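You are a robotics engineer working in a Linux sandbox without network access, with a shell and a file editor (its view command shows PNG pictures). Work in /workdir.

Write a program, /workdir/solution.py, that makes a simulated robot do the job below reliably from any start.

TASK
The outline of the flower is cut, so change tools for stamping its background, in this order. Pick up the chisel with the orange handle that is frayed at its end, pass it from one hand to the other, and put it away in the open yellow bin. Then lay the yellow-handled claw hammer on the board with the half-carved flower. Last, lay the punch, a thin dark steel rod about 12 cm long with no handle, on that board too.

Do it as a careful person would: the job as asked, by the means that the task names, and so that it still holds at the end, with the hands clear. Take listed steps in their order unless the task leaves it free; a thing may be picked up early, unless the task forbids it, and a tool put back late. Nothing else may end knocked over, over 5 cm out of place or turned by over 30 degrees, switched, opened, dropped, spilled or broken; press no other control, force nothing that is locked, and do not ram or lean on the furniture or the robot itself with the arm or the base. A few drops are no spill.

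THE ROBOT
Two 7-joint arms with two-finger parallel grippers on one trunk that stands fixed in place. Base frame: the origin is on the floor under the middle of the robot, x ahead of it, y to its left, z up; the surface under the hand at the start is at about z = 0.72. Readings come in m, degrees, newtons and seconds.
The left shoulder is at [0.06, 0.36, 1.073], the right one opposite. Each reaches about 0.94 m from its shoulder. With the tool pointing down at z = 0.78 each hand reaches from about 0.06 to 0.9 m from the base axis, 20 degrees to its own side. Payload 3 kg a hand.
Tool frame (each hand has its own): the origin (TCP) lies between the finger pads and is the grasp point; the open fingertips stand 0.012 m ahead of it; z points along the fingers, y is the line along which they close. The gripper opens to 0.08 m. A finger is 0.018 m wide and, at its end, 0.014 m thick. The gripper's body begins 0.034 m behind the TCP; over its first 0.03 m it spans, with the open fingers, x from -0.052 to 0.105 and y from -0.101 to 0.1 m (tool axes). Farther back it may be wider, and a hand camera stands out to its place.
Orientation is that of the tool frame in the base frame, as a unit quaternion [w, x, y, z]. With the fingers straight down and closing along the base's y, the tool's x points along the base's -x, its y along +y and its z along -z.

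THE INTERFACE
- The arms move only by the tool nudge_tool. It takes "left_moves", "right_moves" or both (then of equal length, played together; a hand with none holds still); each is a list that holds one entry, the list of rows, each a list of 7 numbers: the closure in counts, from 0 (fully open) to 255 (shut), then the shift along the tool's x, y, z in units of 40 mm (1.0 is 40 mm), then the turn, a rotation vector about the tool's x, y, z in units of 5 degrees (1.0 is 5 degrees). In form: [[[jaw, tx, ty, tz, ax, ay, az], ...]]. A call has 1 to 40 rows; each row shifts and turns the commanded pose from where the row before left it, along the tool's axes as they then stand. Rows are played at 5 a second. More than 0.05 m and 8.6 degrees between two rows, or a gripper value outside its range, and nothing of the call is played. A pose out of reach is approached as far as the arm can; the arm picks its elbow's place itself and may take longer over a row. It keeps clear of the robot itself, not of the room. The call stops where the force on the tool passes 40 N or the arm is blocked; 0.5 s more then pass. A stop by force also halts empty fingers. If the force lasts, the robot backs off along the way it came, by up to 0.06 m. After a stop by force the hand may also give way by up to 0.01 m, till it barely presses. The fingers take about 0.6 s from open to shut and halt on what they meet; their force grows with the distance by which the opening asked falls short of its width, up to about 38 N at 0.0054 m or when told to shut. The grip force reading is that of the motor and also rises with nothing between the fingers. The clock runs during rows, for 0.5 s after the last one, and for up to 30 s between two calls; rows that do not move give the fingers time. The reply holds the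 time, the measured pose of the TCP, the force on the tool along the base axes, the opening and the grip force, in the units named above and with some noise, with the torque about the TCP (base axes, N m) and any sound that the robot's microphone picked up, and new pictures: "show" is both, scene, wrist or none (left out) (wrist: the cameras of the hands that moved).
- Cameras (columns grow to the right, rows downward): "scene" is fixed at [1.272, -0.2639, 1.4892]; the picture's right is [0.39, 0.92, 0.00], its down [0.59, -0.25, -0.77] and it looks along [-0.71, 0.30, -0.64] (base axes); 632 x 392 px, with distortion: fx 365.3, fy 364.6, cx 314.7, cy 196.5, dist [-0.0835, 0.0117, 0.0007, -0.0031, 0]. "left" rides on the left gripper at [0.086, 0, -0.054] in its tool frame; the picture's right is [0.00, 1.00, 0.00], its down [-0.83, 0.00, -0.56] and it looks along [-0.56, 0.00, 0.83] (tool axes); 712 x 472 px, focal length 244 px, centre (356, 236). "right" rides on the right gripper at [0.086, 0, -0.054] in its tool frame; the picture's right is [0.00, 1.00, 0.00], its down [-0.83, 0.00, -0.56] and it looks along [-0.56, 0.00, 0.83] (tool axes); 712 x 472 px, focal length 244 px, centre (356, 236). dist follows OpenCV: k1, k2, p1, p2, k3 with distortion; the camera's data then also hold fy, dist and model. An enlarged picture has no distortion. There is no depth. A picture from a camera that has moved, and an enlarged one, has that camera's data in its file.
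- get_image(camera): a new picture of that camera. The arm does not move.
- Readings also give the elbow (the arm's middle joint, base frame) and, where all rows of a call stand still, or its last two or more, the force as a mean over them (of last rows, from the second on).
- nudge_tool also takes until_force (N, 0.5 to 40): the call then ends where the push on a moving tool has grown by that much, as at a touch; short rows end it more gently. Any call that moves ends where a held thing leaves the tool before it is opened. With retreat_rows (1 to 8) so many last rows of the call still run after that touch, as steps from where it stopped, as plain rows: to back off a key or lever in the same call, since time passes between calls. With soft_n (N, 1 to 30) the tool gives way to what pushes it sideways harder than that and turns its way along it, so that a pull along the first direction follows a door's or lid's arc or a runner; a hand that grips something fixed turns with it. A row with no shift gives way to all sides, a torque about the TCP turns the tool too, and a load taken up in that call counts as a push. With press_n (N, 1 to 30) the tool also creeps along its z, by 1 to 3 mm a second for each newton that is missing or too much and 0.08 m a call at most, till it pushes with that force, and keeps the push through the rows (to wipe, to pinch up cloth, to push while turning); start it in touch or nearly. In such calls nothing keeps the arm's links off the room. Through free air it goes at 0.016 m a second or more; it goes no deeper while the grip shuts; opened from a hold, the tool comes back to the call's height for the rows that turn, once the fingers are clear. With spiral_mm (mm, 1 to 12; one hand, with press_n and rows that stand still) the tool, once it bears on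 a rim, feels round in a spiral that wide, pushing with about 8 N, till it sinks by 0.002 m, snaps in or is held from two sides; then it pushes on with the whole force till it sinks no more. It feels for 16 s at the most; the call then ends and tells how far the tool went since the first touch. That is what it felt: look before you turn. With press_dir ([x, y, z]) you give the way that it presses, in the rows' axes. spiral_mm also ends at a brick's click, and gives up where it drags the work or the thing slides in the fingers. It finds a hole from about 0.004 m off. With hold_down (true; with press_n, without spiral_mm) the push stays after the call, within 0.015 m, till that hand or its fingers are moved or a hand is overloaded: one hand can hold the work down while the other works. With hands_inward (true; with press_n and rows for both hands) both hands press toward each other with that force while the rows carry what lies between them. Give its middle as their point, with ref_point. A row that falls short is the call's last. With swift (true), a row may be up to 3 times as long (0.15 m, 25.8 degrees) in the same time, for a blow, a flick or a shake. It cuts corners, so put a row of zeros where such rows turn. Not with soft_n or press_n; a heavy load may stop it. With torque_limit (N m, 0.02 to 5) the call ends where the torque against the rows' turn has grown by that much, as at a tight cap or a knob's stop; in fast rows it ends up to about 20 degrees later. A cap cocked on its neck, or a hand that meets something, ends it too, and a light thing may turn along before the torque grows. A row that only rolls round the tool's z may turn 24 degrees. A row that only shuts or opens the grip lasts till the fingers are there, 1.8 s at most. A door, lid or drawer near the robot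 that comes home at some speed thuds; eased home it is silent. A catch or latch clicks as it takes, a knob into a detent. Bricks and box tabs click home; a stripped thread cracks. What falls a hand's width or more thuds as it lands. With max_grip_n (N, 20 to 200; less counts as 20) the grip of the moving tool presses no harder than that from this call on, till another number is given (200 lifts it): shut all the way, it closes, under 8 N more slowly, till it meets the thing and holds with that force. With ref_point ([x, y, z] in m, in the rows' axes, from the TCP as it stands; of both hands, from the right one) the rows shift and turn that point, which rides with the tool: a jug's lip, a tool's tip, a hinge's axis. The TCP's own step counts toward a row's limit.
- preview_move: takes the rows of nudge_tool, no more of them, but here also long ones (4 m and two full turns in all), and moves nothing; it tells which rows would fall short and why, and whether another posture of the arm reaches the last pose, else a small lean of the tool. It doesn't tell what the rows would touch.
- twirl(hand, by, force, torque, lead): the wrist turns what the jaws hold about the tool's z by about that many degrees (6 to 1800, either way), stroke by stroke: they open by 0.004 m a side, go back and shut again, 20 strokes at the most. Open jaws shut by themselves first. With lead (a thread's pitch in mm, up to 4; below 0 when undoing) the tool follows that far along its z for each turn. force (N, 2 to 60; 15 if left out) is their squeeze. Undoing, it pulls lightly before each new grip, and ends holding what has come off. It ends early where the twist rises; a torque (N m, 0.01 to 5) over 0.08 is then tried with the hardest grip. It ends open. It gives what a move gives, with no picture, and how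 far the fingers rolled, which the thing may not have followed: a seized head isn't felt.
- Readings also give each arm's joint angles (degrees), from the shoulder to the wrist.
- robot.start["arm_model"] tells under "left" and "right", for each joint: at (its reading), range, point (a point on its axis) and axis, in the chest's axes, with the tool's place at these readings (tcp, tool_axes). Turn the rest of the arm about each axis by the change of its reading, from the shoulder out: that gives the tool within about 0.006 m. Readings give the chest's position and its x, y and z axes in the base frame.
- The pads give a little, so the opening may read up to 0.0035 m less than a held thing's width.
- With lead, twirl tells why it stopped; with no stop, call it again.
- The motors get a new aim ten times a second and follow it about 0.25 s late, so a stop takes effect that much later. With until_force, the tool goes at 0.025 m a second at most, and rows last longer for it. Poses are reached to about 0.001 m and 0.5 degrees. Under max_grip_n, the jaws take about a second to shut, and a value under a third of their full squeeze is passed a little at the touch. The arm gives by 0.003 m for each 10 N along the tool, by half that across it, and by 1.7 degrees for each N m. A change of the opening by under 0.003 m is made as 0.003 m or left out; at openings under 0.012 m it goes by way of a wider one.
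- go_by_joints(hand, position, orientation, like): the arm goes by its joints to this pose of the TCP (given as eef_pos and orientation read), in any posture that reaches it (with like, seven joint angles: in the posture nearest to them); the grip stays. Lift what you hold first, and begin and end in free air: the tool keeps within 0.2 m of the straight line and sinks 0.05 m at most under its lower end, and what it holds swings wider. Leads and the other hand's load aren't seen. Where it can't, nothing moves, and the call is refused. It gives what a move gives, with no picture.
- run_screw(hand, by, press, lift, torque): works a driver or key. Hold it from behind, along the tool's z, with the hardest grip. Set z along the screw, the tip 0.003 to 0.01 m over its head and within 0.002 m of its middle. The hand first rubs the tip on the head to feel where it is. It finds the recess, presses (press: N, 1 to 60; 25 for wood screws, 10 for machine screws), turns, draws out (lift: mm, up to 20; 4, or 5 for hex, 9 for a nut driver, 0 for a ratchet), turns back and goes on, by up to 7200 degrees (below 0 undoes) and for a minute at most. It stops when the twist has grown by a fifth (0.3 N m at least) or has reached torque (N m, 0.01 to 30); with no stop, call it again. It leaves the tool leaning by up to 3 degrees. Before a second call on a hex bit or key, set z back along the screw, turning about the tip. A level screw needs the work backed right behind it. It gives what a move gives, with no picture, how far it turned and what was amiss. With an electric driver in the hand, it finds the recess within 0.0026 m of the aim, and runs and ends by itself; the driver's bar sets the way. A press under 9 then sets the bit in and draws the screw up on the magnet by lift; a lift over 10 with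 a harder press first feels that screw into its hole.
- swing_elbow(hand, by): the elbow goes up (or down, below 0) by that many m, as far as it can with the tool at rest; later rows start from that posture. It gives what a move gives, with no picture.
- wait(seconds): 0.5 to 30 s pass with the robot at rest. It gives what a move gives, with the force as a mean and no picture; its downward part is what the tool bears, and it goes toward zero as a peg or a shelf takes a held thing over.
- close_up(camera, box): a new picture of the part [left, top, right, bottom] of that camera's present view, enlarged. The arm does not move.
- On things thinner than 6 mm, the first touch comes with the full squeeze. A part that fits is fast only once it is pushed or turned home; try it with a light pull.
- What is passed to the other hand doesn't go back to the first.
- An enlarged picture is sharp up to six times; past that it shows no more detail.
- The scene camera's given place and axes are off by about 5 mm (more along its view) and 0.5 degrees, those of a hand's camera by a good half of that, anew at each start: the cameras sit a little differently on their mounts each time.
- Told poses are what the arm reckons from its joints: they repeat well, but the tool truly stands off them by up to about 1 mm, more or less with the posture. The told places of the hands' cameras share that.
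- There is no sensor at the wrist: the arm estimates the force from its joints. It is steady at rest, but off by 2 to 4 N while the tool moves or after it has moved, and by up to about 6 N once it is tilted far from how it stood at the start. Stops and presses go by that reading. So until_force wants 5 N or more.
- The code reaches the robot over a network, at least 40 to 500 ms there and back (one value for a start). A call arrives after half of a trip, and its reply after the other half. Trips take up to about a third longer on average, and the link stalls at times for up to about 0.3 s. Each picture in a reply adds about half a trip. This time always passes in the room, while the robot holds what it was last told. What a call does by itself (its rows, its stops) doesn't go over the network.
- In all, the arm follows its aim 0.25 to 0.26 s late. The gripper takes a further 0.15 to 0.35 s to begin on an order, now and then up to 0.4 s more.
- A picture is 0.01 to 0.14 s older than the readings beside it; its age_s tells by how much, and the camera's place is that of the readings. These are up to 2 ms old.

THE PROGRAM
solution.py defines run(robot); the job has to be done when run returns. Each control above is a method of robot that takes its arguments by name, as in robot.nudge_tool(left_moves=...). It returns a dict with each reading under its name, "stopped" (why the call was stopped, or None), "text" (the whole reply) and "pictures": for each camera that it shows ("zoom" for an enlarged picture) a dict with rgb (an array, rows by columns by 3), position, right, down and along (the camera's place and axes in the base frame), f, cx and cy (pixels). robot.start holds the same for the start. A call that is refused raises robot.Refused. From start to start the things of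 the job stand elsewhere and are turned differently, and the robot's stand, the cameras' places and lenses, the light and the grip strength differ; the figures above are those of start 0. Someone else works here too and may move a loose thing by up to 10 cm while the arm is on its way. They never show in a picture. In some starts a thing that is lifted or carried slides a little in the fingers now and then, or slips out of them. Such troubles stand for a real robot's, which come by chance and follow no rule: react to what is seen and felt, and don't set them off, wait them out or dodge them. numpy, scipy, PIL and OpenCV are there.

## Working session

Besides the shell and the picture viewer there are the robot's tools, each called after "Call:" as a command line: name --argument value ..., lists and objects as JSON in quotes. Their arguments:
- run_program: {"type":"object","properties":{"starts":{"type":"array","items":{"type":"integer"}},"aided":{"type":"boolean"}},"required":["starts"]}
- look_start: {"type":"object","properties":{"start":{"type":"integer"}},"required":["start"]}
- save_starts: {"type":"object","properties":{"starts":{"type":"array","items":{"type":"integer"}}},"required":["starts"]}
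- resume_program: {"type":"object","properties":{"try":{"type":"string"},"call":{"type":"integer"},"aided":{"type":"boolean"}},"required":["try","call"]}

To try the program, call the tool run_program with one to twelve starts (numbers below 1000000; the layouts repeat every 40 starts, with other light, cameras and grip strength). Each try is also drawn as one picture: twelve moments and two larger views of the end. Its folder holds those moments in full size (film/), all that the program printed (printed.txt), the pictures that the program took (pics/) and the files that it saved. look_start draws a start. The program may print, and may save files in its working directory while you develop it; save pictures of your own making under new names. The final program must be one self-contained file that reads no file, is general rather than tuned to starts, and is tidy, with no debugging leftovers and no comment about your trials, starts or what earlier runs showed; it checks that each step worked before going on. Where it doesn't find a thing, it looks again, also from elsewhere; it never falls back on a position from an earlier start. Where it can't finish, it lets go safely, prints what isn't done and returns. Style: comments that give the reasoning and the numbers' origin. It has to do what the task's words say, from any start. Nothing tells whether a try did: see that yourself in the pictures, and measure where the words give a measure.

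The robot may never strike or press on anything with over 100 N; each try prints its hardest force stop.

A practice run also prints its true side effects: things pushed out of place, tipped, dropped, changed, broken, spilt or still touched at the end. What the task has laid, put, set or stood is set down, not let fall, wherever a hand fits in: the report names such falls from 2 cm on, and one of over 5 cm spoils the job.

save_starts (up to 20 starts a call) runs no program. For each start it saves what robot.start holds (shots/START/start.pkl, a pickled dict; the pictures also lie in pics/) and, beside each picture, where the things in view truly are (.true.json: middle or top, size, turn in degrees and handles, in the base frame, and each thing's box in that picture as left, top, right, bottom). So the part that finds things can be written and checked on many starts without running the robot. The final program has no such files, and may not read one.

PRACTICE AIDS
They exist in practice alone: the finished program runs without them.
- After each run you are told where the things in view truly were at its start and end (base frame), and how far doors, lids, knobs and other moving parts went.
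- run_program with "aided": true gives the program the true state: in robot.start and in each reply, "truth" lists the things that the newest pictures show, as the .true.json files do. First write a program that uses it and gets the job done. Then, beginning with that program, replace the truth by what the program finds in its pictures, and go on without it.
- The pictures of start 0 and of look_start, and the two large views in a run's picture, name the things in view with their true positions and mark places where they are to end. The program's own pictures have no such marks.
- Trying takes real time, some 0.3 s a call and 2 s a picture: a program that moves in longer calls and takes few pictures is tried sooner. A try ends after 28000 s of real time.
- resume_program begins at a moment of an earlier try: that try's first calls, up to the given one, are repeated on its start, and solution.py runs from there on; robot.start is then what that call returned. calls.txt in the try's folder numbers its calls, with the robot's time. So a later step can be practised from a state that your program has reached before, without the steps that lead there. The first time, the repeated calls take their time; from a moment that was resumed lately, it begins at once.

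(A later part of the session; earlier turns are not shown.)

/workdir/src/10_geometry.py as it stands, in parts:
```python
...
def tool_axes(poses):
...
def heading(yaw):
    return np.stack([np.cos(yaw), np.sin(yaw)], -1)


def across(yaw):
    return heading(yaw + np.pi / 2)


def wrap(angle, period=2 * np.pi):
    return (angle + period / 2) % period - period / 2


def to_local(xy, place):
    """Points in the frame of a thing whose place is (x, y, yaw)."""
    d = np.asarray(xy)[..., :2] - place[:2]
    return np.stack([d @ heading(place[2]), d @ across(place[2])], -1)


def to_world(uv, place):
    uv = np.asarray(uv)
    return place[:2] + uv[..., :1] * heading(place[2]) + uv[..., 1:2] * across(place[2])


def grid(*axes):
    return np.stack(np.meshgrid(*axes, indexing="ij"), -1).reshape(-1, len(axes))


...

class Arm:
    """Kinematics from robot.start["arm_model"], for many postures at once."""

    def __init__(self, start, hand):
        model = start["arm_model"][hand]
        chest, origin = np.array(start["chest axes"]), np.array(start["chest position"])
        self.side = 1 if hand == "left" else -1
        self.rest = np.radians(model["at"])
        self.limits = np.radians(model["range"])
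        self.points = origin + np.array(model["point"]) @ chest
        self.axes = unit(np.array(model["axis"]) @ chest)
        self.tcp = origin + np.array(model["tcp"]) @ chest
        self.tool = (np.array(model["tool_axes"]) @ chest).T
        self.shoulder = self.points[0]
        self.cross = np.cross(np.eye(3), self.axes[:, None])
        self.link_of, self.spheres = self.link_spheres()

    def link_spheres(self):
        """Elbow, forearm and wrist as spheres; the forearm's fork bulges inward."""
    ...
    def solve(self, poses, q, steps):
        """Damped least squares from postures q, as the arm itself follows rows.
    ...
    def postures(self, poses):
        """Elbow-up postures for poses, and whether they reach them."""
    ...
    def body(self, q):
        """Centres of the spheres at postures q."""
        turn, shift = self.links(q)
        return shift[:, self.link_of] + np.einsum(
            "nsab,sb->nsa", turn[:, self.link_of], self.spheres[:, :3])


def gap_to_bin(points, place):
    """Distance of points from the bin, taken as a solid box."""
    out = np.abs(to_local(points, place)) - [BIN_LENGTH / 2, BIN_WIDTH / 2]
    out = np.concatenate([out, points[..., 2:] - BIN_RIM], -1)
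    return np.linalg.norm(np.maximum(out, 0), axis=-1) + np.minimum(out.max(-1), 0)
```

```bash
cd /workdir; cat > src/00_head.py <<'E'
"""Change tools for stamping the flower's background.

1. One hand lifts the frayed chisel by its handle, the other takes it by the
   blade and sets it into the yellow bin.
2. The claw hammer is laid on the flower board.
3. The punch is laid beside it.

Everything is found with the hand cameras by fitting the things' shapes to the
pictures. Grips and routes are chosen with a model of the arms, so that they
are in reach and clear of the bin. Each step ends with a look at its result,
and is repeated from a new look if a thing was moved or has slipped.
Lengths are in m and angles in radians.
"""
from collections import namedtuple

import cv2
import numpy as np
from scipy.spatial.transform import Rotation

DEG = np.pi / 180

TABLE = 0.72            # height of the bench top, as the task gives it
JOINT_MARGIN = 4 * DEG  # kept from the ends of the joints' ranges

# The gripper, from the robot's description.
FULL_OPENING = 0.08
TIP = 0.012             # the fingertips stand this far ahead of the TCP
PAD = 0.003             # the middle of the 0.018 m pads, ahead of the TCP
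PALM = 0.034            # the body begins this far behind the TCP

# The bin and the board, as measured on them.
BIN_LENGTH, BIN_WIDTH = 0.235, 0.15
BIN_WALL = 0.004
BIN_FLOOR, BIN_FRONT, BIN_RIM = TABLE + 0.004, TABLE + 0.065, TABLE + 0.125
BOARD_LENGTH, BOARD_WIDTH = 0.378, 0.183
BOARD_TOP = TABLE + 0.018

# The tallest loose thing that is passed over is the hammer on the board
# (0.047 m); at this height a carried tool clears it by 0.02 m.
CARRY = TABLE + 0.085
HOVER = 0.09            # the last look is taken this far above a grip or a place


class Setback(Exception):
    """A step did not work out; it is begun again from a new look."""


E
cat > src/20_tools.py <<'E'
# ---------------------------------------------------------------------------
# The three tools
# ---------------------------------------------------------------------------
# A tool's pose is five numbers as well: its middle, the heading of its axis,
# and how far that axis dips. A station is a distance along the axis from the
# middle. A hold tells how a tool sits in a hand: the station between the
# pads, how far ahead of the TCP that is, and the tool's dip at zero pitch
# (near pi if the axis points to the camera's side).

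Hold = namedtuple("Hold", "station depth dip")


class Tool:
    """A tool as rods (station and offset of both ends, radius, colour)."""

    def __init__(self, name, rods, height, dip, balance):
        self.name, self.rods = name, rods
        self.height, self.dip, self.balance = height, dip, balance
        spheres = []
        for u0, v0, u1, v1, radius, _ in rods:
            count = int(np.hypot(u1 - u0, v1 - v0) / 0.012) + 2
            spheres += [(u, v, radius) for u, v in np.linspace((u0, v0), (u1, v1), count)]
        self.spheres = np.array(spheres)

    def lying(self, places, support):
        """Poses of the tool at rest at places (x, y, yaw)."""
        x, y, yaw = np.moveaxis(np.asarray(places), -1, 0)
        return np.stack(np.broadcast_arrays(x, y, support + self.height, yaw, self.dip), -1)

    def width_at(self, station):
        on_axis = self.spheres[self.spheres[:, 1] == 0]
        return 2 * on_axis[np.abs(on_axis[:, 0] - station).argmin(), 2]


# Shapes as measured on the tools. The chisel rests on its handle, with the
# blade dipping a little. The hammer may lie on either cheek, so its claw is
# given to both sides. The punch is square and cannot roll.
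CHISEL = Tool("chisel", [(-0.097, 0, -0.093, 0, 0.017, None),
                         (-0.086, 0, -0.034, 0, 0.0148, "orange"),
                         (-0.026, 0, -0.002, 0, 0.0125, "orange"),
                         (0.007, 0, 0.014, 0, 0.0095, "steel"),
                         (0.026, 0, 0.101, 0, 0.0055, "steel")],
              height=0.0138, dip=3.2 * DEG, balance=-0.05)
HAMMER = Tool("hammer", [(-0.138, -0.03, -0.138, 0.03, 0.013, "steel"),
                         (-0.13, 0.055, -0.105, 0.062, 0.01, None),
                         (-0.13, -0.055, -0.105, -0.062, 0.01, None),
                         (-0.122, 0, -0.108, 0, 0.016, "steel"),
                         (-0.096, 0, 0.046, 0, 0.0135, "yellow"),
                         (0.06, 0, 0.14, 0, 0.016, "steel")],
              height=0.014, dip=0.0, balance=-0.08)
PUNCH = Tool("punch", [(-0.054, 0, 0.054, 0, 0.005, "steel")],
             height=0.005, dip=0.0, balance=0.0)


def axis_of(poses):
    return -tool_axes(poses)[..., 0]


def points_on(poses, local):
    """Points (station, offset) of a tool at each of poses."""
    axes = tool_axes(poses)[..., None, :, :]
    return poses[..., None, :3] - local[:, :1] * axes[..., 0] + local[:, 1:2] * axes[..., 1]


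def held_pose(hand_poses, hold):
    """Where a tool is that a hand holds."""
    station, depth, dip = (np.asarray(h)[..., None] for h in hold)
    angles = hand_poses[..., 3:] + dip * [0, 1]
    poses = np.concatenate([hand_poses[..., :3] + depth * tool_axes(hand_poses)[..., 2]
                            + 0 * dip, angles], -1)
    poses[..., :3] -= station * axis_of(poses)
    return poses


def holding_pose(poses, hold):
    """Where a hand must be for the tool that it holds to be at poses."""
    hand = np.array(poses, float)
    hand[..., :3] += hold.station * axis_of(hand)
    if np.cos(hold.dip) < 0:
        hand[..., 3] += np.pi
        hand[..., 4] = np.pi - hand[..., 4]
    hand[..., 4] = wrap(hand[..., 4] - hold.dip)
    hand[..., :3] -= hold.depth * tool_axes(hand)[..., 2]
    return hand


def windings(poses):
    """The poses with the wrist wound either way, and the row each one came from."""
    both = np.repeat(poses, 2, 0)
    both[:, 3] = both[:, 3] % (2 * np.pi) - np.tile([0, 2 * np.pi], len(poses))
    return both, np.repeat(np.arange(len(poses)), 2)


def raised(poses, by):
    return poses + np.array([0, 0, by, 0, 0])


def place_of(pose):
    return pose[..., [0, 1, 3]]


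def board_margin(tool, poses, board):
    """How far the tool's outline stays within the board's edges."""
    inside = [BOARD_LENGTH / 2, BOARD_WIDTH / 2] - np.abs(
        to_local(points_on(poses, tool.spheres), board))
    return (inside.min(-1) - tool.spheres[:, 2]).min(-1)


E
cat > src/40_hand.py <<'E'
# ---------------------------------------------------------------------------
# Moving a hand
# ---------------------------------------------------------------------------

class Hand:
    """One arm: its readings, its rows, its fingers and what they hold."""

    def __init__(self, robot, readings, name):
        self.robot, self.readings, self.name = robot, readings, name
        self.arm = Arm(robot.start, name)
        self.opening = FULL_OPENING
        self.load = self.hold = self.held_width = None
        self.lost_at = None

    def reading(self, what):
        return np.array(self.readings[f"{self.name}_{what}"], float)

    @property
    def q(self):
        return np.radians(self.reading("joint angles"))

    @property
    def width(self):
        return float(self.reading("grip_width"))

    @property
    def axes(self):
        return Rotation.from_quat(np.roll(self.reading("orientation"), -1)).as_matrix()

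    @property
    def pose(self):
        axes, q = self.axes, self.q
        wound = self.arm.side * (q[6] - q[0] - q[2])
        yaw = wound + wrap(np.arctan2(-axes[0, 1], axes[1, 1]) - wound)
        return np.array([*self.reading("eef_pos"), yaw, np.arctan2(axes[2, 0], -axes[2, 2])])

    def play(self, rows, **options):
        """Play rows of shifts and turns; returns why they were stopped, if they were."""
        jaw = 255 * (1 - self.opening / FULL_OPENING)
        rows = [[jaw, *map(float, row)] for row in rows]
        for first in range(0, len(rows), 40):
            moves = {f"{self.name}_moves": [rows[first:first + 40]]}
            reply = self.robot.nudge_tool(**moves, **options)
            self.readings.update(reply)
            self.check_load()
            if reply["stopped"]:
                return reply["stopped"]
        return None

    def check_load(self):
        # Shut on nothing, the fingers read under 0.0005 m; the blade's flat is 0.003 m.
        if self.load and self.width < 0.0008:
            tool, self.load, self.lost_at = self.load, None, self.pose[:2]
            raise Setback(f"the {tool.name} slipped out of the {self.name} hand")

    def move(self, *way, **options):
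        """Go through the poses of way in straight lines, more gently with a load."""
        step, turn = (0.03, 6.5 * DEG) if self.load else (0.04, 8 * DEG)
        last, axes, rows = self.pose, self.axes, []
        for goal in way:
            change = goal - last
            count = int(max(np.linalg.norm(change[:3]) / step,
                            np.linalg.norm(change[3:]) / turn)) + 1
            for pose in np.linspace(last, goal, count + 1)[1:]:
                new = tool_axes(pose)
                rows.append([*axes.T @ change[:3] / count / 0.04,
                             *Rotation.from_matrix(axes.T @ new).as_rotvec() / (5 * DEG)])
                axes = new
            # The arm lags by a row; a still one keeps it from cutting the corner.
            rows.append([0] * 6)
            last = goal
        return self.play(rows, **options)

    def go(self, *way):
        """A move through free air, which has to arrive."""
        stopped = self.move(*way)
        if stopped or np.linalg.norm(self.pose[:3] - way[-1][:3]) > 0.008:
            raise Setback(f"the {self.name} hand did not arrive: {stopped or 'out of reach'}")

    def feel(self, *way):
        """A slow move that ends at a touch; 7 N is safely above the reading's drift."""
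        return bool(self.move(*way, until_force=7))

    def open(self, opening):
        self.load, self.opening = None, float(min(opening, FULL_OPENING))
        self.play([[0] * 6] * 2)

    def shut(self):
        self.opening = 0.0
        self.play([[0] * 6] * 3)
        return self.width


E
cat > src/50_plan.py <<'E'
# ---------------------------------------------------------------------------
# Choosing grips, places and routes
# ---------------------------------------------------------------------------

# How a tool may be taken: at which stations (the first is the best), with which
# pitches, how far askew (shutting turns the tool into line), and whether the
# camera may be on the side that the tool's axis points to.
Style = namedtuple("Style", "stations pitches skews either_way")
BY_HANDLE = Style([-0.05, -0.06], [0, 10, 20], [0, 10, 20, 30], False)
BY_BLADE = Style([0.075], [-10, 20], [0, 10, 20, 30], True)
BY_NECK = Style([-0.08, -0.088, -0.068], [0, -8, 8, 16, 24], [0, 8, 16], True)
BY_SHANK = Style([0, -0.022, 0.022, -0.042, 0.042], [0, -10, 10, 20, 30, 37],
                 [0, 15, 30, 42, 54], True)

Grip = namedtuple("Grip", "hand pose hold opening cost")


def shortfall(gap, wanted):
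    """A cost that is zero at the wanted gap and one at no gap."""
    return np.maximum(1 - gap / wanted, 0) ** 2


class Planner:
    """Knows where the bin and the board are, and keeps the arms clear."""

    def __init__(self, hands):
        self.hands = hands
        self.bin = self.board = None

    def other(self, hand):
        return next(h for h in self.hands if h is not hand)

    def clearance(self, hand, q, poses, load=None, alone=False):
        """Least gap of arm, fingers and load to the bin, the bench and the other arm."""
        centres, radii = hand.arm.body(q), hand.arm.spheres[:, 3]
        gap = (centres[..., 2] - radii).min(1) - TABLE
        if not alone:
            arm = self.other(hand).arm
            others = arm.body(self.other(hand).q[None])[0, arm.outline]
            apart = np.linalg.norm(centres[:, hand.arm.outline, None] - others, axis=-1)
            apart -= radii[hand.arm.outline, None] + arm.spheres[arm.outline, 3]
            gap = np.minimum(gap, apart.min((1, 2)) - 0.02)
        if self.bin is not None:
            parts = [(centres, radii), (finger_points(poses, 0.05), 0.012)]
            if load:
                tool, hold = load
                parts.append((points_on(held_pose(poses, hold), tool.spheres), tool.spheres[:, 2]))
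            for points, radius in parts:
                gap = np.minimum(gap, (gap_to_bin(points, self.bin) - radius).min(1))
        return gap

    def rate(self, hand, poses, load=None, alone=True):
        """Cost of poses for a hand: infinite out of reach or in collision."""
        q, reached = hand.arm.postures(poses)
        gap = self.clearance(hand, q, poses, load, alone)
        to_end = np.minimum(q - hand.arm.limits[:, 0], hand.arm.limits[:, 1] - q).min(1)
        # The arm is straight at 27 degrees of the elbow's joint.
        cost = (4 * shortfall(gap, 0.03) + 2 * shortfall(to_end, 20 * DEG)
                + 2 * shortfall(q[:, 3] - 27 * DEG, 25 * DEG))
        return np.where(reached & (gap > 0.004), cost, np.inf)

    def route(self, hand, goals, costs, ends=None, alone=False):
        """The way to the best goal that the arm can follow from its present posture.

        The hand goes up, across and down, no higher than it must, and from the
        goal on to its end pose, if there is one. Returns the goal's index and
        the way to it.
        """
        start = hand.pose
        load = (hand.load, hand.hold) if hand.load else None
        ends = goals if ends is None else ends
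        order = np.argsort(costs)[:np.isfinite(costs).sum()]
        heights = CARRY + np.array([0, 0.05, 0.09, 0.14, 0.2, 0.28])
        for first in range(0, min(len(order), 48), 8):
            index, height = grid(order[first:first + 8], heights).T
            index = index.astype(int)
            up, over = np.tile(start, (len(index), 1)), goals[index].copy()
            up[:, 2], over[:, 2] = np.maximum(up[:, 2], height), np.maximum(over[:, 2], height)
            corners = [np.tile(start, (len(index), 1)), up, over, goals[index], ends[index]]
            q, followed, gaps = np.tile(hand.q, (len(index), 1)), True, []
            for a, b, count in zip(corners, corners[1:], (4, 24, 4, 4)):
                for poses in np.linspace(a, b, count + 1)[1:]:
                    q, reached = hand.arm.solve(poses, q, 12)
                    followed = followed & reached
                    gaps.append(self.clearance(hand, q, poses, load, alone))
            gaps = np.array(gaps)
            now = self.clearance(hand, hand.q[None], start[None], load, alone)[0]
            clear = followed & (gaps.min(0) > min(0.003, now - 0.002)) & (gaps[-1] > 0.003)
            cost = (costs[index] + 2 * (height - CARRY) + 4 * shortfall(gaps[4:28].min(0), 0.03)
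                    + 2 * shortfall(gaps[28:].min(0), 0.02))
            if clear.any():
                best = np.where(clear, cost, np.inf).argmin()
                way = [start, up[best], over[best], goals[index[best]]]
                return index[best], [b for a, b in zip(way, way[1:-1])
                                     if np.abs(b - a).max() > 1e-6 and
                                     np.abs(b - way[-1]).max() > 1e-6] + way[-1:]
        raise Setback(f"no clear way for the {hand.name} hand")

    def grips(self, hand, tool, pose, style, clutter=None):
        """All the ways for a hand to take a tool that lies at pose, the best first."""
        skews = np.unique(np.outer([-1, 1], style.skews)) * DEG
        station, pitch, skew, turns = grid(style.stations, np.array(style.pitches) * DEG, skews,
                                           np.arange(-2, 2, 1 if style.either_way else 2)).T
        yaw = (pose[3] + skew) % (2 * np.pi) + turns * np.pi
        yaw = np.where(yaw > 2 * np.pi, yaw - 4 * np.pi, yaw)
        spot = pose[:3] + station[:, None] * axis_of(pose)
        support = pose[2] - tool.height
        # The pads' middle goes on the axis, unless a fingertip's lower corner
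        # would then come within 0.002 m of what the tool lies on.
        z = np.maximum(spot[:, 2] + PAD * np.cos(pitch),
                       support + 0.002 + TIP * np.cos(pitch) + 0.008 * np.abs(np.sin(pitch)))
        depth = (z - spot[:, 2]) / np.cos(pitch)
        poses = np.column_stack([spot[:, :2] + (depth * np.sin(pitch))[:, None] * heading(yaw),
                                 z, yaw, pitch])
        dip = np.where(turns % 2, np.pi - pose[4], pose[4]) - pitch
        # 0.012 m of play on either side covers the camera's error several times.
        width = np.array([tool.width_at(s) for s in station])
        opening = (width + 0.024) / np.cos(skew) + 0.018 * np.abs(np.tan(skew))
        opening = np.minimum(opening, FULL_OPENING)
        cost = (self.rate(hand, poses) + 15 * np.abs(station - style.stations[0])
                + (skew / (30 * DEG)) ** 2 + 0.7 * (pitch / (25 * DEG)) ** 2
                + 0.1 * np.abs(yaw - hand.pose[3]))
        if clutter:
            cost += clutter(finger_points(poses, opening))
        return [Grip(hand, poses[i], Hold(station[i], depth[i], dip[i]), opening[i], cost[i])
                for i in np.argsort(cost)[:np.isfinite(cost).sum()]]

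    def board_places(self, hand, tool, hold, beside=None):
        """Hand poses that lay a tool on the board, and their costs.

        beside is the pose of the hammer, if it lies there already.
        """
        if tool is HAMMER:
            spots = grid([-0.015, 0, 0.015], [-0.02, -0.01, 0, 0.01, 0.02],
                         np.add.outer([0, 180], [-8, -4, 0, 4, 8]).ravel() * DEG)
        else:
            spots = grid(np.linspace(-0.12, 0.12, 9), np.linspace(-0.064, 0.064, 17),
                         np.arange(0, 360, 10) * DEG)
        lying = tool.lying(np.column_stack([to_world(spots[:, :2], self.board),
                                            self.board[2] + spots[:, 2]]), BOARD_TOP)
        poses = holding_pose(lying, hold)
        margin = board_margin(tool, lying, self.board)
        cost = np.where(margin > 0.008, 4 * shortfall(margin, 0.03), np.inf)
        if tool is HAMMER:
            # With its handle over to the far side it leaves room for the punch.
            butt = to_local(points_on(lying, np.array([[0.1, 0]]))[:, 0], self.board)
            cost -= 15 * butt[:, 1] * np.sign(across(self.board[2])[0])
        elif beside is not None:
            keep = np.isfinite(cost)
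            poses, lying, cost = poses[keep], lying[keep], cost[keep]
            parts = np.concatenate([points_on(lying, tool.spheres), finger_points(poses, 0.024),
                                    low_corners(poses)], 1)
            apart = np.linalg.norm(parts[:, :, None] - points_on(beside, HAMMER.spheres), axis=-1)
            gap = (apart - HAMMER.spheres[:, 2]).min((1, 2)) - 0.008
            cost += np.where(gap > 0.003, 4 * shortfall(gap, 0.025), np.inf)
        poses, source = windings(poses[np.isfinite(cost)])
        cost = cost[np.isfinite(cost)][source]
        return poses, cost + self.rate(hand, poses, (tool, hold))

    def bin_places(self, hand, hold):
        """Hand poses that stand the chisel's butt on the bin's floor, and their costs.

        The hand is wider than the bin, so its body stays 0.004 m over the rim and
        the chisel slopes down from the fingers. It is only 0.014 m shorter than
        the inside, so it goes in a little across, butt to the closed end.
        """
        poses, costs = [], []
        for askew in np.array([-21, -16, -10, 10, 16, 21]) * DEG:
            for end in (0, np.pi):
                slope = np.linspace(10, 50, 81) * DEG
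                butt = to_world([np.cos(end) * (0.021 - BIN_LENGTH / 2 + 0.006 * bool(end)),
                                 -np.cos(end) * 0.118 * np.sin(askew)], self.bin)
                stood = np.column_stack(np.broadcast_arrays(
                    *butt, BIN_FLOOR + 0.0185 * np.cos(slope), self.bin[2] + end + askew, -slope))
                stood[:, :3] += 0.097 * axis_of(stood)
                options = holding_pose(stood, hold)
                pitch = options[:, 4]
                palm = options[:, 2] + PALM * np.cos(pitch) - 0.018 * np.abs(np.sin(pitch))
                fits = np.flatnonzero(palm > BIN_RIM + 0.004)
                if len(fits):
                    poses.append(options[fits[0]])
                    costs.append(3 * bool(end) + abs(abs(askew) - 16 * DEG) / (10 * DEG))
        poses, source = windings(np.array(poses).reshape(-1, 5))
        # Rated from above the rim: the fingers themselves do belong inside.
        return poses, np.array(costs)[source] + self.rate(hand, raised(poses, 0.09))

    def meeting(self, giver, taker):
        """Poses of the giving hand for passing the chisel, and their costs."""
        side = taker.arm.side
        x, y, z, yaw = grid([0.5, 0.56, 0.62, 0.68], [-0.2, -0.14, -0.08, 0, 0.08, 0.14],
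                            CARRY + np.array([0.01, 0.06, 0.12]), [side * np.pi / 2]).T
        # With the blade pointing up by 7 degrees the hands lean apart.
        chisel = np.column_stack([x, y, z, yaw, np.full_like(x, -7 * DEG)])
        giving, taking = holding_pose(chisel, giver.hold), taking_pose(chisel, taker)
        cost = (self.rate(giver, giving) + self.rate(taker, taking) + 5 * (z - CARRY)
                + self.rate(taker, backed_off(taking))
                + 2 * np.linalg.norm(giving[:, :2] - giver.pose[:2], axis=1))
        return giving, cost

    def viewpoints(self, hand, target, distance):
        """Poses whose camera looks down on a point from about that distance."""
        yaw, pitch, lean, far = grid(np.arange(-180, 181, 30) * DEG, np.array([0, 15, 30]) * DEG,
                                     np.array([0, 15, 30]) * DEG, [1, 1.25]).T
        # The camera looks 34 degrees off the tool's z; the fingers come in at 50.
        lean = np.minimum(lean, 36 * DEG - pitch)
        sight = np.column_stack([heading(yaw) * np.sin(lean)[:, None], -np.cos(lean)])
        camera = target - distance * far[:, None] * sight
        poses = np.column_stack([camera, yaw, pitch])
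        poses[:, :3] -= tool_axes(poses) @ [0.086, 0, -0.054]
        cost = (self.rate(hand, poses) + 0.5 * np.abs(yaw - hand.pose[3]) + 2 * (far - 1)
                + np.linalg.norm(poses[:, :3] - hand.pose[:3], axis=1)
                + (lean / (35 * DEG)) ** 2 + ((lean + pitch - 25 * DEG) / (35 * DEG)) ** 2)
        if self.bin is not None and gap_to_bin(target, self.bin) > 0:
            line = np.linspace(target + [0, 0, 0.03], camera, 12, axis=1)
            cost += 3 * shortfall(np.maximum(gap_to_bin(line[:, 2:], self.bin).min(1), 0), 0.06)
        return poses, np.where(poses[:, 2] >= CARRY + 0.02, cost, np.inf)


# Held by the blade's end and sloping 22 degrees down from an upright hand, the
# chisel has its butt on the bin's floor just as the hand's body nears the rim.
FOR_THE_BIN = Hold(station=0.085, depth=PAD, dip=np.pi + 22 * DEG)


def taking_pose(chisel, taker):
    poses = holding_pose(chisel, FOR_THE_BIN)
    poses[..., 3] = wrap(poses[..., 3])
    return poses


def backed_off(poses, by=0.05):
    poses = np.array(poses)
    poses[..., :3] -= by * tool_axes(poses)[..., 2]
    return poses


E
python3 - <<'E'
s=open('/workdir/src/10_geometry.py').read()
s=s.replace('''class Arm:
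''','''def finger_points(poses, opening):
    """The middles of both fingertips and both knuckles, at each of poses."""
    half = np.broadcast_to(opening, poses.shape[:-1])[..., None] / 2
    y = (half + [0.007, 0.007, 0.017, 0.017]) * [-1, 1, -1, 1]
    local = np.stack(np.broadcast_arrays(0.0, y, [PAD, PAD, -0.022, -0.022]), -1)
    return poses[..., None, :3] + local @ np.swapaxes(tool_axes(poses), -1, -2)


def low_corners(poses):
    """Points along the lower edges of the gripper's body, at each of poses."""
    local = np.vstack([grid([-0.014, 0.014], np.linspace(-0.09, 0.09, 9), [-0.042]),
                       [[-0.044, 0, -0.052], [0.093, 0, -0.046]]])
    return poses[..., None, :3] + local @ np.swapaxes(tool_axes(poses), -1, -2)


class Arm:
''')
s=s.replace('''        self.link_of, self.spheres = self.link_spheres()
''','''        self.link_of, self.spheres = self.link_spheres()
        self.outline = self.spheres[:, 3] > 0.02
''')
open('/workdir/src/10_geometry.py','w').write(s)
E
cat > src/60_job.py <<'E'
# ---------------------------------------------------------------------------
# The job
# ---------------------------------------------------------------------------

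class Job:
    def __init__(self, robot):
        self.robot = robot
        readings = dict(robot.start)
        self.left, self.right = (Hand(robot, readings, name) for name in ("left", "right"))
        self.hands = [self.left, self.right]
        self.plan = Planner(self.hands)
        self.eyes = Eyes(robot, self.hands, self.plan)
        self.hints = {}     # where each tool was last seen or lost
        self.laid = {}      # poses of the tools that lie on the board
        self.taker = None   # the hand that the chisel was passed to

    # -- getting about --

    def travel(self, hand, goals, costs, ends=None, alone=False):
        index, way = self.plan.route(hand, goals, costs, ends, alone)
        hand.go(*way)
        return index

    def park(self, hand):
        """Out to the hand's own side, where it is in nobody's way."""
        side = hand.arm.side
        if side * hand.pose[1] < 0.42 or hand.pose[2] < 1.0:
            poses = grid([0.45], [0.5 * side], [1.05], np.array([-135, -90, -45, 0]) * DEG * side, [0])
            self.travel(hand, poses, self.plan.rate(hand, poses) + abs(poses[:, 3] - hand.pose[3]),
                        alone=True)

    def make_room(self, hand, target):
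        """Park the other hand if it is near where this one is to work."""
        other = self.plan.other(hand)
        if other.arm.side * (other.pose[1] - target[1]) < 0.5:
            self.park(other)

    def view(self, hand, xy, distance, z=TABLE):
        """Bring a hand's camera over a point and take a picture."""
        self.make_room(hand, xy)
        self.travel(hand, *self.plan.viewpoints(hand, np.array([*xy, z]), distance))
        return self.eyes.look(hand)

    def nearest_hand(self, xy):
        busy = [hand for hand in self.hands if hand.load]
        return busy[0] if busy else min(
            self.hands, key=lambda hand: np.linalg.norm(hand.arm.shoulder[:2] - xy))

    # -- finding things --

    def survey(self):
        views = []
        for hand in self.hands:
            hand.go(np.array([0.52, 0.27 * hand.arm.side, 1.16, 0, 15 * DEG]))
            views.append(self.eyes.look(hand))
        self.plan.bin = self.eyes.find_bin(views)
        self.plan.board = self.eyes.find_board(views)
        for tool in (CHISEL, HAMMER, PUNCH):
            pose = self.eyes.find(tool, views)
            if pose is not None:
                self.hints[tool] = pose[:2]

    def locate(self, tool):
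        hint = self.hints[tool]
        view = self.view(self.nearest_hand(hint), hint, 0.25 if tool is PUNCH else 0.32)
        pose = self.eyes.find(tool, [view])
        if pose is None:
            raise Setback("not found")
        self.hints[tool] = pose[:2]
        return pose

    # -- picking up and setting down --

    def choose_grips(self, hands, tool, pose, style, usable):
        grips = sorted((grip for hand in hands for grip in self.plan.grips(hand, tool, pose, style)),
                       key=lambda grip: grip.cost)
        extra = {}
        for grip in grips:
            key = (grip.hand, grip.hold)
            if key not in extra and len(extra) < 12:
                extra[key] = usable(grip)
        grips = [g._replace(cost=g.cost + extra[g.hand, g.hold]) for g in grips
                 if np.isfinite(extra.get((g.hand, g.hold), np.inf))]
        if not grips:
            raise Setback(f"no hand can take the {tool.name}")
        hand = min(grips, key=lambda grip: grip.cost).hand
        return hand, [grip for grip in grips if grip.hand is hand]

    def pick(self, tool, hands, style, usable):
        """Take a tool up; usable(grip) is the cost of going on from that grip."""
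        pose = self.locate(tool)
        for _ in range(4):
            hand, grips = self.choose_grips(hands, tool, pose, style, usable)
            self.make_room(hand, pose)
            poses = np.array([grip.pose for grip in grips])
            grip = grips[self.travel(hand, raised(poses, HOVER),
                                     np.array([grip.cost for grip in grips]), poses)]
            print(tool.name, hand.name, np.round(grip.pose, 3), np.round(grip.hold, 3), grip.cost)
            hand.open(grip.opening)
            planned, pose = pose, self.eyes.find(tool, [self.eyes.look(hand)], near=pose)
            if pose is None:
                raise Setback(f"the {tool.name} is no longer there")
            self.hints[tool] = pose[:2]
            if np.linalg.norm(pose[:2] - planned[:2]) < 0.008 and abs(wrap(pose[3] - planned[3])) < 0.1:
                break
        else:
            raise Setback(f"the {tool.name} does not lie still")
        goal = grip.pose.copy()
        goal[:2] = to_world(to_local(goal, place_of(planned)), place_of(pose))
        goal[3] += wrap(pose[3] - planned[3])
        hand.go(raised(goal, 0.04))
        touched = hand.feel(goal)
        if touched and hand.pose[2] > goal[2] + 0.004:
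            hand.go(raised(goal, HOVER))
            raise Setback(f"the fingers came down on something by the {tool.name}")
        if touched:
            hand.go(raised(hand.pose, 0.0015))
        width = hand.shut()
        if width < 0.0008:
            hand.open(grip.opening)
            hand.go(raised(goal, HOVER))
            raise Setback(f"the fingers missed the {tool.name}")
        hand.load, hand.hold = tool, grip.hold
        self.eyes.look(hand)
        hand.go(raised(goal, CARRY - goal[2]))
        self.eyes.look(hand)
        return hand

    def holder(self, tool):
        return next((hand for hand in self.hands if hand.load is tool), None)

    def set_down(self, hand, goal):
        """Lower the load till it bears, let go and rise."""
        hand.go(raised(goal, 0.02))
        if not hand.feel(raised(goal, -0.01)):
            raise Setback("nothing bears the tool")
        hand.open(hand.width + 0.014)
        hand.go(raised(hand.pose, HOVER))

    # -- the three steps --

    def hand_over(self, giver):
        taker = self.plan.other(giver)
        self.travel(giver, *self.plan.meeting(giver, taker))
        self.eyes.look(giver)
        chisel = held_pose(giver.pose, giver.hold)
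        goal = taking_pose(chisel, taker)
        side = backed_off(goal, 0.07)
        side[:2] -= 0.04 * heading(goal[3])
        self.travel(taker, side[None], np.zeros(1), alone=True)
        taker.open(0.045)
        self.eyes.look(taker)
        taker.go(backed_off(goal, 0.03))
        self.eyes.look(taker)
        giver.check_load()
        if taker.feel(goal) or taker.shut() < 0.0008:
            taker.open(0.045)
            taker.go(side)
            raise Setback("the blade was missed")
        taker.load, taker.hold = CHISEL, FOR_THE_BIN
        self.taker = taker
        giver.open(0.055)
        giver.go(backed_off(giver.pose, 0.06))
        self.park(giver)

    def stow_chisel(self):
        if not self.holder(CHISEL):
            if self.taker:
                self.pick(CHISEL, [self.taker], BY_BLADE,
                          lambda grip: self.plan.bin_places(grip.hand, grip.hold)[1].min())
            else:
                self.pick(CHISEL, self.hands, BY_HANDLE, lambda grip: self.plan.bin_places(
                    self.plan.other(grip.hand), FOR_THE_BIN)[1].min())
        if not self.taker:
            self.hand_over(self.holder(CHISEL))
        hand = self.taker
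        self.eyes.look(hand)
        poses, costs = self.plan.bin_places(hand, hand.hold)
        above = raised(poses, 0.15)
        above[:, :2] -= 0.0 * heading(above[:, 3])
        goal = poses[self.travel(hand, above, costs)]
        view = self.eyes.look(hand)
        self.eyes.scene()
        self.plan.bin = self.eyes.find_bin([view], near=self.plan.bin)
        poses, costs = self.plan.bin_places(hand, hand.hold)
        goal = poses[(costs + 10 * np.abs(poses[:, 3] - goal[3])).argmin()]
        shift = -0.015 * axis_of(held_pose(goal, hand.hold))
        shift = np.array([-shift[0], -shift[1], 0, 0, 0])
        hand.go(raised(goal, 0.14) + shift)
        if hand.feel(raised(goal, 0.06) + shift, raised(goal, 0.03), goal) and hand.pose[2] > goal[2] + 0.008:
            hand.go(raised(hand.pose, 0.15))
            raise Setback("the chisel met something on its way into the bin")
        hand.open(hand.width + 0.012)
        hand.go(raised(hand.pose, 0.1))
        view = self.view(hand, self.plan.bin[:2], 0.33)
        self.eyes.find(CHISEL, [view])

    def lay(self, tool):
        beside = self.laid.get(HAMMER) if tool is PUNCH else None
        hand = self.holder(tool) or self.pick(
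            tool, self.hands, BY_NECK if tool is HAMMER else BY_SHANK,
            lambda grip: self.plan.board_places(grip.hand, tool, grip.hold, beside)[1].min(initial=np.inf))
        self.make_room(hand, self.plan.board)
        for _ in range(3):
            board = self.plan.board
            poses, costs = self.plan.board_places(hand, tool, hand.hold, beside)
            goal = poses[self.travel(hand, raised(poses, 0.06), costs, poses)]
            self.plan.board = self.eyes.find_board([self.eyes.look(hand)], near=board)
            if np.linalg.norm(self.plan.board[:2] - board[:2]) < 0.008:
                break
        self.set_down(hand, goal)
        view = self.view(hand, self.plan.board[:2], 0.32)
        self.laid[tool] = self.eyes.find(tool, [view])
        self.hints[tool] = self.laid[tool][:2]
        margin = board_margin(tool, self.laid[tool], self.plan.board)
        print("margin", margin)
        if margin < 0:
            raise Setback("not on the board")

    def persist(self, step, *args):
        for _ in range(6):
            try:
                return step(*args)
            except Setback as setback:
                print("again:", setback)
                for hand in self.hands:
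                    if not hand.load:
                        hand.open(0.05)
                    if hand.lost_at is not None:
                        hand.lost_at = None


def run(robot):
    job = Job(robot)
    job.survey()
    job.persist(job.stow_chisel)
    job.persist(job.lay, HAMMER)
    job.persist(job.lay, PUNCH)
    for hand in job.hands:
        job.park(hand)
E
cat > dev/stub.py <<'E'
import pickle
NAMES={'chisel':'flat chisel with the frayed handle','hammer':'claw hammer','punch':'matting punch','bin':'offcut bin','board':'half-carved flower board'}
class Eyes:
    def __init__(s,robot,hands,plan):
        s.robot,s.hands,s.plan=robot,hands,plan; s.T={}; s.log=[]; s.note(robot.start)
    def note(s,r):
        for t in r.get('truth') or []:
            old=s.T.get(t['name'])
            if old and np.linalg.norm(np.array(old['centre'])-t['centre'])>0.004 and not any(h.load and NAMES[h.load.name]==t['name'] for h in s.hands) and 'pink' not in t['name']:
                print('   MOVED',t['name'],old['centre'],old.get('yaw'),'->',t['centre'],t.get('yaw'),t.get('tilt'))
            s.T[t['name']]=t
    def shot(s,cam):
        r=s.robot.get_image(camera=cam); s.note(r); p=dict(r['pictures'][cam])
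        for h in s.hands:
            if h.load:
                t=s.T[NAMES[h.load.name]]; e=held_pose(h.pose,h.hold)
                print('   inhand',h.name,h.load.name,'off',np.round(h.axes.T@(np.array(t['centre'])-e[:3]),4),'tilt',t['tilt'],'exp',round(abs(wrap(e[4],np.pi))/DEG),'w',h.width,'t',h.readings['time_s'])
        p['rgb']=cv2.imencode('.png',p['rgb'])[1]
        s.log.append(dict(cam=cam,pic=p,truth=dict(s.T),seen=[t['name'] for t in r['truth']],hands=[dict(q=h.q,pose=h.pose,width=h.width,load=h.load and h.load.name,hold=h.hold and tuple(h.hold)) for h in s.hands],why=__import__('sys')._getframe(2).f_code.co_name))
        pickle.dump(dict(log=s.log,start={k:v for k,v in s.robot.start.items() if k!='pictures'}),open('log.pkl','wb'))
    def look(s,hand): s.shot(hand.name)
    def scene(s): s.shot('scene')
    def find_bin(s,views,near=None):
        t=s.T[NAMES['bin']]; return np.array([*t['centre'][:2],(t['yaw']-90)*DEG])
    def find_board(s,views,near=None):
        t=s.T[NAMES['board']]; return np.array([*t['centre'][:2],t['yaw']*DEG])
    def find(s,tool,views,near=None):
        t=s.T[NAMES[tool.name]]; y=(t['yaw']-90*(tool is HAMMER))*DEG; c=np.array(t['centre'])
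        if tool is HAMMER: c[:2]-=.004*across(y)
        return np.array([*c,y,tool.dip])
E
cat > dev/build.sh <<'E'
#!/bin/bash
cd /workdir
case "$1" in
 stub) cat src/00* src/10* src/20* dev/stub.py src/40* src/50* src/60* > solution.py;;
 log) cat src/[0-6]*.py dev/logger.py > solution.py;;
 *) cat src/[0-6]*.py > solution.py;;
esac
python3 -m py_compile solution.py && wc -l solution.py
E
chmod +x dev/build.sh; dev/build.sh stub
```

```text
928 solution.py
```

Call:
run_program --starts '[0,1,2]' --aided true

```text
start 0: the program ran to its end; ended at 123 s after 76 calls; force stops 0; side effects: none; picture: runs/006_start0/film.png
truly, at the start (base frame, m): flat chisel with the frayed handle middle [0.676, -0.275, 0.734], turned 100.0 degrees; offcut bin middle [0.51, 0.32, 0.783], turned 90.0 degrees; claw hammer middle [0.797, 0.091, 0.734], turned 102.0 degrees; half-carved flower board middle [0.449, -0.184, 0.729], turned -88.0 degrees; matting punch middle [0.84, 0.27, 0.725], turned 54.0 degrees; folded sanding pad middle [0.688, -0.169, 0.724]; pink table cover middle [0.591, -0.175, 0.699], its own corners [[0.968, -0.453, 0.595], [0.968, 0.22, 0.72], [0.347, 0.208, 0.595], [0.311, -0.483, 0.56]], 76% lying open; gouge middle [0.746, 0.453, 0.732], turned -179.0 degrees; wood chip middle [0.52, 0.445, 0.721], turned -161.0 degrees; wrapped sweet middle [0.721, 0.002, 0.726], turned 140.0 degrees
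truly, at the end (base frame, m): flat chisel with the frayed handle middle [0.506, 0.34, 0.736], turned 10.0 degrees; offcut bin middle [0.51, 0.32, 0.783], turned 90.0 degrees; claw hammer middle [0.444, -0.185, 0.752], turned -178.0 degrees; half-carved flower board middle [0.449, -0.184, 0.729], turned -88.0 degrees; matting punch middle [0.513, -0.152, 0.743], turned 92.0 degrees; pencil middle [0.555, 0.56, 0.724], turned 93.0 degrees; practice blank middle [0.445, 0.65, 0.729], turned 92.0 degrees
truly, parts that move: right bench drawer slides from 0 (shut) to 300 (open) mm: 0 at the start, 0 to 0 on the way, 0 at the end
chisel right [ 0.685 -0.324  0.74   1.745  0.   ] [-0.05   0.003  0.056] 0.17433987119522404
   inhand right chisel off [-0.0005 -0.0004 -0.0001] tilt 8 exp 3 w 0.029 t 17.8
   inhand right chisel off [-0.     -0.0008 -0.0004] tilt 8 exp 3 w 0.029 t 19.4
   inhand right chisel off [-0.0004 -0.0006 -0.0006] tilt 10 exp 7 w 0.029 t 21.6
   inhand right chisel off [-0.      0.0002 -0.0005] tilt 10 exp 7 w 0.029 t 26.8
   inhand right chisel off [-0.0002  0.0001 -0.0004] tilt 10 exp 7 w 0.029 t 28.2
   inhand left chisel off [ 0.0015 -0.0002 -0.0008] tilt 10 exp 7 w 0.0112 t 37.7
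   MOVED wood chip [0.52, 0.445, 0.721] -161.0 -> [0.41, 0.455, 0.721] -105.0 0
   MOVED wood chip [0.41, 0.455, 0.721] -105.0 -> [0.595, 0.69, 0.721] 95.0 0
   inhand left chisel off [0.0007 0.0002 0.0005] tilt 25 exp 23 w 0.0112 t 42.6
   MOVED wood chip [0.595, 0.69, 0.721] 95.0 -> [0.52, 0.445, 0.721] -161.0 0
   MOVED wood chip [0.52, 0.445, 0.721] -161.0 -> [0.41, 0.455, 0.721] -105.0 0
   MOVED wood chip [0.41, 0.455, 0.721] -105.0 -> [0.595, 0.69, 0.721] 95.0 0
   inhand left chisel off [0.0017 0.0005 0.0005] tilt 25 exp 23 w 0.0112 t 42.6
   MOVED flat chisel with the frayed handle [0.502, 0.313, 0.927] 16.0 -> [0.506, 0.34, 0.736] 10.0 167
   MOVED wood chip [0.595, 0.69, 0.721] 95.0 -> [0.52, 0.445, 0.721] -161.0 0
   MOVED wood chip [0.52, 0.445, 0.721] -161.0 -> [0.41, 0.455, 0.721] -105.0 0
hammer left [ 0.72   0.07   0.737 -2.932  0.   ] [-8.000e-02  3.000e-03  3.142e+00] 0.5213574650344784
   inhand left hammer off [ 0.0001 -0.0052  0.0006] tilt 0 exp 0 w 0.0275 t 68.5
   inhand left hammer off [-0.     -0.0058  0.0006] tilt 1 exp 0 w 0.0275 t 70.2
   inhand left hammer off [-0.0003 -0.0053  0.0009] tilt 1 exp 0 w 0.0275 t 75.0
   MOVED claw hammer [0.443, -0.183, 0.813] -179.0 -> [0.444, -0.184, 0.752] -178.0 1
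margin 0.018503045864904442
punch left [ 0.84   0.27   0.734 -2.199  0.   ] [0.    0.009 3.142] 0.5066873895812734
   inhand left punch off [-0.0002 -0.0001 -0.0007] tilt 0 exp 0 w 0.0097 t 102.5
   inhand left punch off [-0.0006  0.0002 -0.0011] tilt 0 exp 0 w 0.0097 t 104.2
   inhand left punch off [-0.     -0.0001 -0.0012] tilt 0 exp 0 w 0.0097 t 110.4
   MOVED matting punch [0.511, -0.152, 0.804] 92.0 -> [0.513, -0.152, 0.743] 92.0 0
margin 0.021422203176297786

start 1: the program ran to its end; ended at 189 s after 105 calls; force stops 0; side effects: flat chisel with the frayed handle was let fall 5 cm into its place; picture: runs/006_start1/film.png
truly, at the start (base frame, m): flat chisel with the frayed handle middle [0.727, -0.375, 0.734], turned 100.0 degrees; offcut bin middle [0.522, 0.202, 0.783], turned -16.0 degrees; claw hammer middle [0.847, -0.009, 0.734], turned 102.0 degrees; half-carved flower board middle [0.524, -0.264, 0.729], turned 84.0 degrees; matting punch middle [0.949, 0.223, 0.725], turned -15.0 degrees
truly, at the end (base frame, m): offcut bin middle [0.522, 0.201, 0.783], turned -17.0 degrees; claw hammer middle [0.519, -0.262, 0.752], turned 174.0 degrees; half-carved flower board middle [0.525, -0.265, 0.729], turned 84.0 degrees; matting punch middle [0.46, -0.257, 0.743], turned 84.0 degrees; practice blank middle [0.495, 0.55, 0.729], turned 92.0 degrees; pencil middle [0.605, 0.46, 0.724], turned 93.0 degrees; wooden mallet middle [0.8, 0.655, 0.75], turned -178.0 degrees
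truly, parts that move: right bench drawer slides from 0 (shut) to 300 (open) mm: 0 at the start, 0 to 0 on the way, 0 at the end
9
   inhand right chisel off [-0.      0.0003 -0.0003] tilt 8 exp 3 w 0.029 t 17.3
   inhand right chisel off [ 0.0002  0.0009 -0.0009] tilt 8 exp 3 w 0.029 t 19.0
   inhand right chisel off [0.0004 0.0006 0.0001] tilt 10 exp 7 w 0.029 t 22.0
   inhand right chisel off [ 0.0001  0.0014 -0.    ] tilt 10 exp 7 w 0.029 t 27.1
   inhand right chisel off [-0.0001  0.0014 -0.0004] tilt 10 exp 7 w 0.029 t 28.9
   inhand left chisel off [ 0.     -0.0002  0.0001] tilt 11 exp 7 w 0.0112 t 38.6
   inhand left chisel off [ 0.0027 -0.      0.0049] tilt 29 exp 24 w 0.0114 t 45.0
   inhand left chisel off [ 0.0027 -0.      0.0049] tilt 29 exp 24 w 0.0114 t 45.0
   MOVED flat chisel with the frayed handle [0.531, 0.208, 0.924] -122.0 -> [0.528, 0.2, 0.736] -123.0 5
hammer right [ 0.77  -0.03   0.737  3.351  0.   ] [-8.000e-02  3.000e-03  3.142e+00] 0.6073451024684416
   inhand right hammer off [-0.001  -0.0073  0.0004] tilt 1 exp 0 w 0.0275 t 76.2
   inhand right hammer off [-0.001  -0.0082  0.0004] tilt 1 exp 0 w 0.0275 t 78.1
   inhand right hammer off [-0.0065 -0.0067 -0.0284] tilt 27 exp 0 w 0.0277 t 89.5
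   MOVED claw hammer [0.516, -0.27, 0.842] 174.0 -> [0.518, -0.261, 0.752] 174.0 1
margin 0.017219283237987403
   MOVED wood chip [0.57, 0.345, 0.721] -161.0 -> [0.96, 0.585, 0.721] 102.0 0
punch left [ 0.902  0.236  0.736 -3.403  0.524] [-0.042  0.013  2.618] 2.1103309433265807
   inhand left punch off [ 0.0004  0.0003 -0.0003] tilt 0 exp 0 w 0.0097 t 115.0
again: the punch slipped out of the left hand
punch left [ 0.901  0.236  0.736 -3.403  0.524] [-0.042  0.013  2.618] 2.0580813980157755
   inhand left punch off [0.     0.0005 0.0003] tilt 0 exp 0 w 0.0097 t 132.2
   inhand left punch off [-0.0002 -0.0001  0.0001] tilt 0 exp 0 w 0.0097 t 133.9
again: the punch slipped out of the left hand
   MOVED matting punch [0.948, 0.223, 0.793] -15.0 -> [0.703, 0.124, 0.725] 126.0 90
   MOVED wood chip [0.96, 0.585, 0.721] 102.0 -> [0.57, 0.345, 0.721] -161.0 0
   MOVED wood chip [0.57, 0.345, 0.721] -161.0 -> [0.96, 0.585, 0.721] 102.0 0
punch left [ 0.704  0.123  0.735 -0.942  0.175] [0.    0.01  2.967] 0.7789184160350371
   inhand left punch off [ 0.0003 -0.0002 -0.0002] tilt 90 exp 0 w 0.0097 t 166.5
   inhand left punch off [ 0.0004  0.     -0.0008] tilt 90 exp 0 w 0.0097 t 168.2
   inhand left punch off [ 0.0006 -0.0007 -0.0002] tilt 90 exp 0 w 0.0097 t 174.6
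   MOVED matting punch [0.46, -0.256, 0.804] 84.0 -> [0.46, -0.257, 0.743] 84.0 90
margin 0.022014370990289234

start 2: the program ran to its end; ended at 148 s after 88 calls; force stops 0; side effects: none; picture: runs/006_start2/film.png
truly, at the start (base frame, m): flat chisel with the frayed handle middle [0.678, -0.325, 0.734], turned 101.0 degrees; offcut bin middle [0.463, 0.267, 0.783], turned -81.0 degrees; claw hammer middle [0.797, 0.041, 0.734], turned 102.0 degrees; half-carved flower board middle [0.458, -0.326, 0.729], turned -96.0 degrees; matting punch middle [0.788, 0.265, 0.725], turned 19.0 degrees; folded sanding pad middle [0.688, -0.219, 0.724]; pink table cover middle [0.592, -0.225, 0.699], its own corners [[0.968, -0.503, 0.595], [0.968, 0.17, 0.72], [0.344, 0.158, 0.595], [0.312, -0.536, 0.561]], 76% lying open; wood chip middle [0.52, 0.395, 0.721], turned -161.0 degrees; gouge middle [0.746, 0.403, 0.732], turned -179.0 degrees; wrapped sweet middle [0.721, -0.048, 0.726], turned 140.0 degrees; pencil middle [0.555, 0.51, 0.724], turned 93.0 degrees
truly, at the end (base frame, m): offcut bin middle [0.462, 0.267, 0.783], turned -81.0 degrees; claw hammer middle [0.465, -0.314, 0.752], turned -6.0 degrees; half-carved flower board middle [0.459, -0.326, 0.729], turned -96.0 degrees; matting punch middle [0.395, -0.32, 0.743], turned 84.0 degrees; practice blank middle [0.445, 0.6, 0.729], turned 92.0 degrees; pencil middle [0.555, 0.51, 0.724], turned 93.0 degrees; wooden mallet middle [0.75, 0.705, 0.75], turned -178.0 degrees
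truly, parts that move: right bench drawer slides from 0 (shut) to 300 (open) mm: 0 at the start, 0 to 0 on the way, 0 at the end
17.2
   inhand right chisel off [-0.0003 -0.0002 -0.0002] tilt 13 exp 3 w 0.0293 t 18.7
   inhand right chisel off [-0.0002 -0.0002  0.0005] tilt 15 exp 7 w 0.0293 t 21.3
   inhand right chisel off [-0.     -0.0003  0.    ] tilt 15 exp 7 w 0.0293 t 26.5
   inhand right chisel off [ 0.0004 -0.0003 -0.    ] tilt 15 exp 7 w 0.0293 t 28.0
   inhand left chisel off [ 0.0002 -0.0005  0.0007] tilt 15 exp 7 w 0.0118 t 37.3
   inhand left chisel off [ 0.0002 -0.0003  0.002 ] tilt 28 exp 24 w 0.0118 t 42.8
   inhand left chisel off [ 0.0002 -0.0003  0.002 ] tilt 28 exp 24 w 0.0118 t 42.8
   MOVED flat chisel with the frayed handle [0.472, 0.277, 0.927] -155.0 -> [0.466, 0.27, 0.736] -156.0 6
   MOVED wood chip [0.52, 0.395, 0.721] -161.0 -> [0.41, 0.405, 0.721] -105.0 0
   MOVED wood chip [0.41, 0.405, 0.721] -105.0 -> [0.595, 0.64, 0.721] 95.0 0
hammer left [0.72  0.02  0.737 0.209 0.   ] [-0.08   0.003  0.   ] 0.6258535471711331
   inhand left hammer off [-0.0009  0.0052 -0.0005] tilt 1 exp 0 w 0.0277 t 69.8
   inhand left hammer off [-0.0004  0.0055 -0.0025] tilt 1 exp 0 w 0.0277 t 71.4
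   inhand left hammer off [ 0.0169  0.0059 -0.0435] tilt 42 exp 0 w 0.0279 t 76.4
   MOVED claw hammer [0.469, -0.296, 0.855] -7.0 -> [0.464, -0.314, 0.752] -6.0 1
margin 0.018787210187002294
   MOVED wood chip [0.595, 0.64, 0.721] 95.0 -> [0.52, 0.395, 0.721] -161.0 0
punch left [ 0.788  0.265  0.734 -2.81   0.   ] [0.    0.009 3.142] 0.5036199147166976
   MOVED wood chip [0.52, 0.395, 0.721] -161.0 -> [0.41, 0.405, 0.721] -105.0 0
   inhand left punch off [-0.0003 -0.0003 -0.0005] tilt 0 exp 0 w 0.0099 t 104.6
again: the punch slipped out of the left hand
   MOVED matting punch [0.788, 0.265, 0.725] 19.0 -> [0.78, 0.275, 0.725] 28.0 0
   MOVED wood chip [0.41, 0.405, 0.721] -105.0 -> [0.52, 0.395, 0.721] -161.0 0
punch left [ 0.78   0.275  0.734 -2.653  0.   ] [0.    0.009 3.142] 0.383503119988986
   MOVED wood chip [0.52, 0.395, 0.721] -161.0 -> [0.41, 0.405, 0.721] -105.0 0
   MOVED wood chip [0.41, 0.405, 0.721] -105.0 -> [0.52, 0.395, 0.721] -161.0 0
   inhand left punch off [-0.0003 -0.0001  0.0003] tilt 0 exp 0 w 0.0099 t 125.2
   MOVED wood chip [0.52, 0.395, 0.721] -161.0 -> [0.41, 0.405, 0.721] -105.0 0
   inhand left punch off [-0.     -0.0007 -0.0003] tilt 0 exp 0 w 0.0099 t 126.8
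   inhand left punch off [-0.0002  0.0008 -0.0003] tilt 1 exp 0 w 0.0099 t 134.7
   MOVED matting punch [0.394, -0.319, 0.8] 83.0 -> [0.395, -0.32, 0.743] 84.0 0
margin 0.023217949812192832
```

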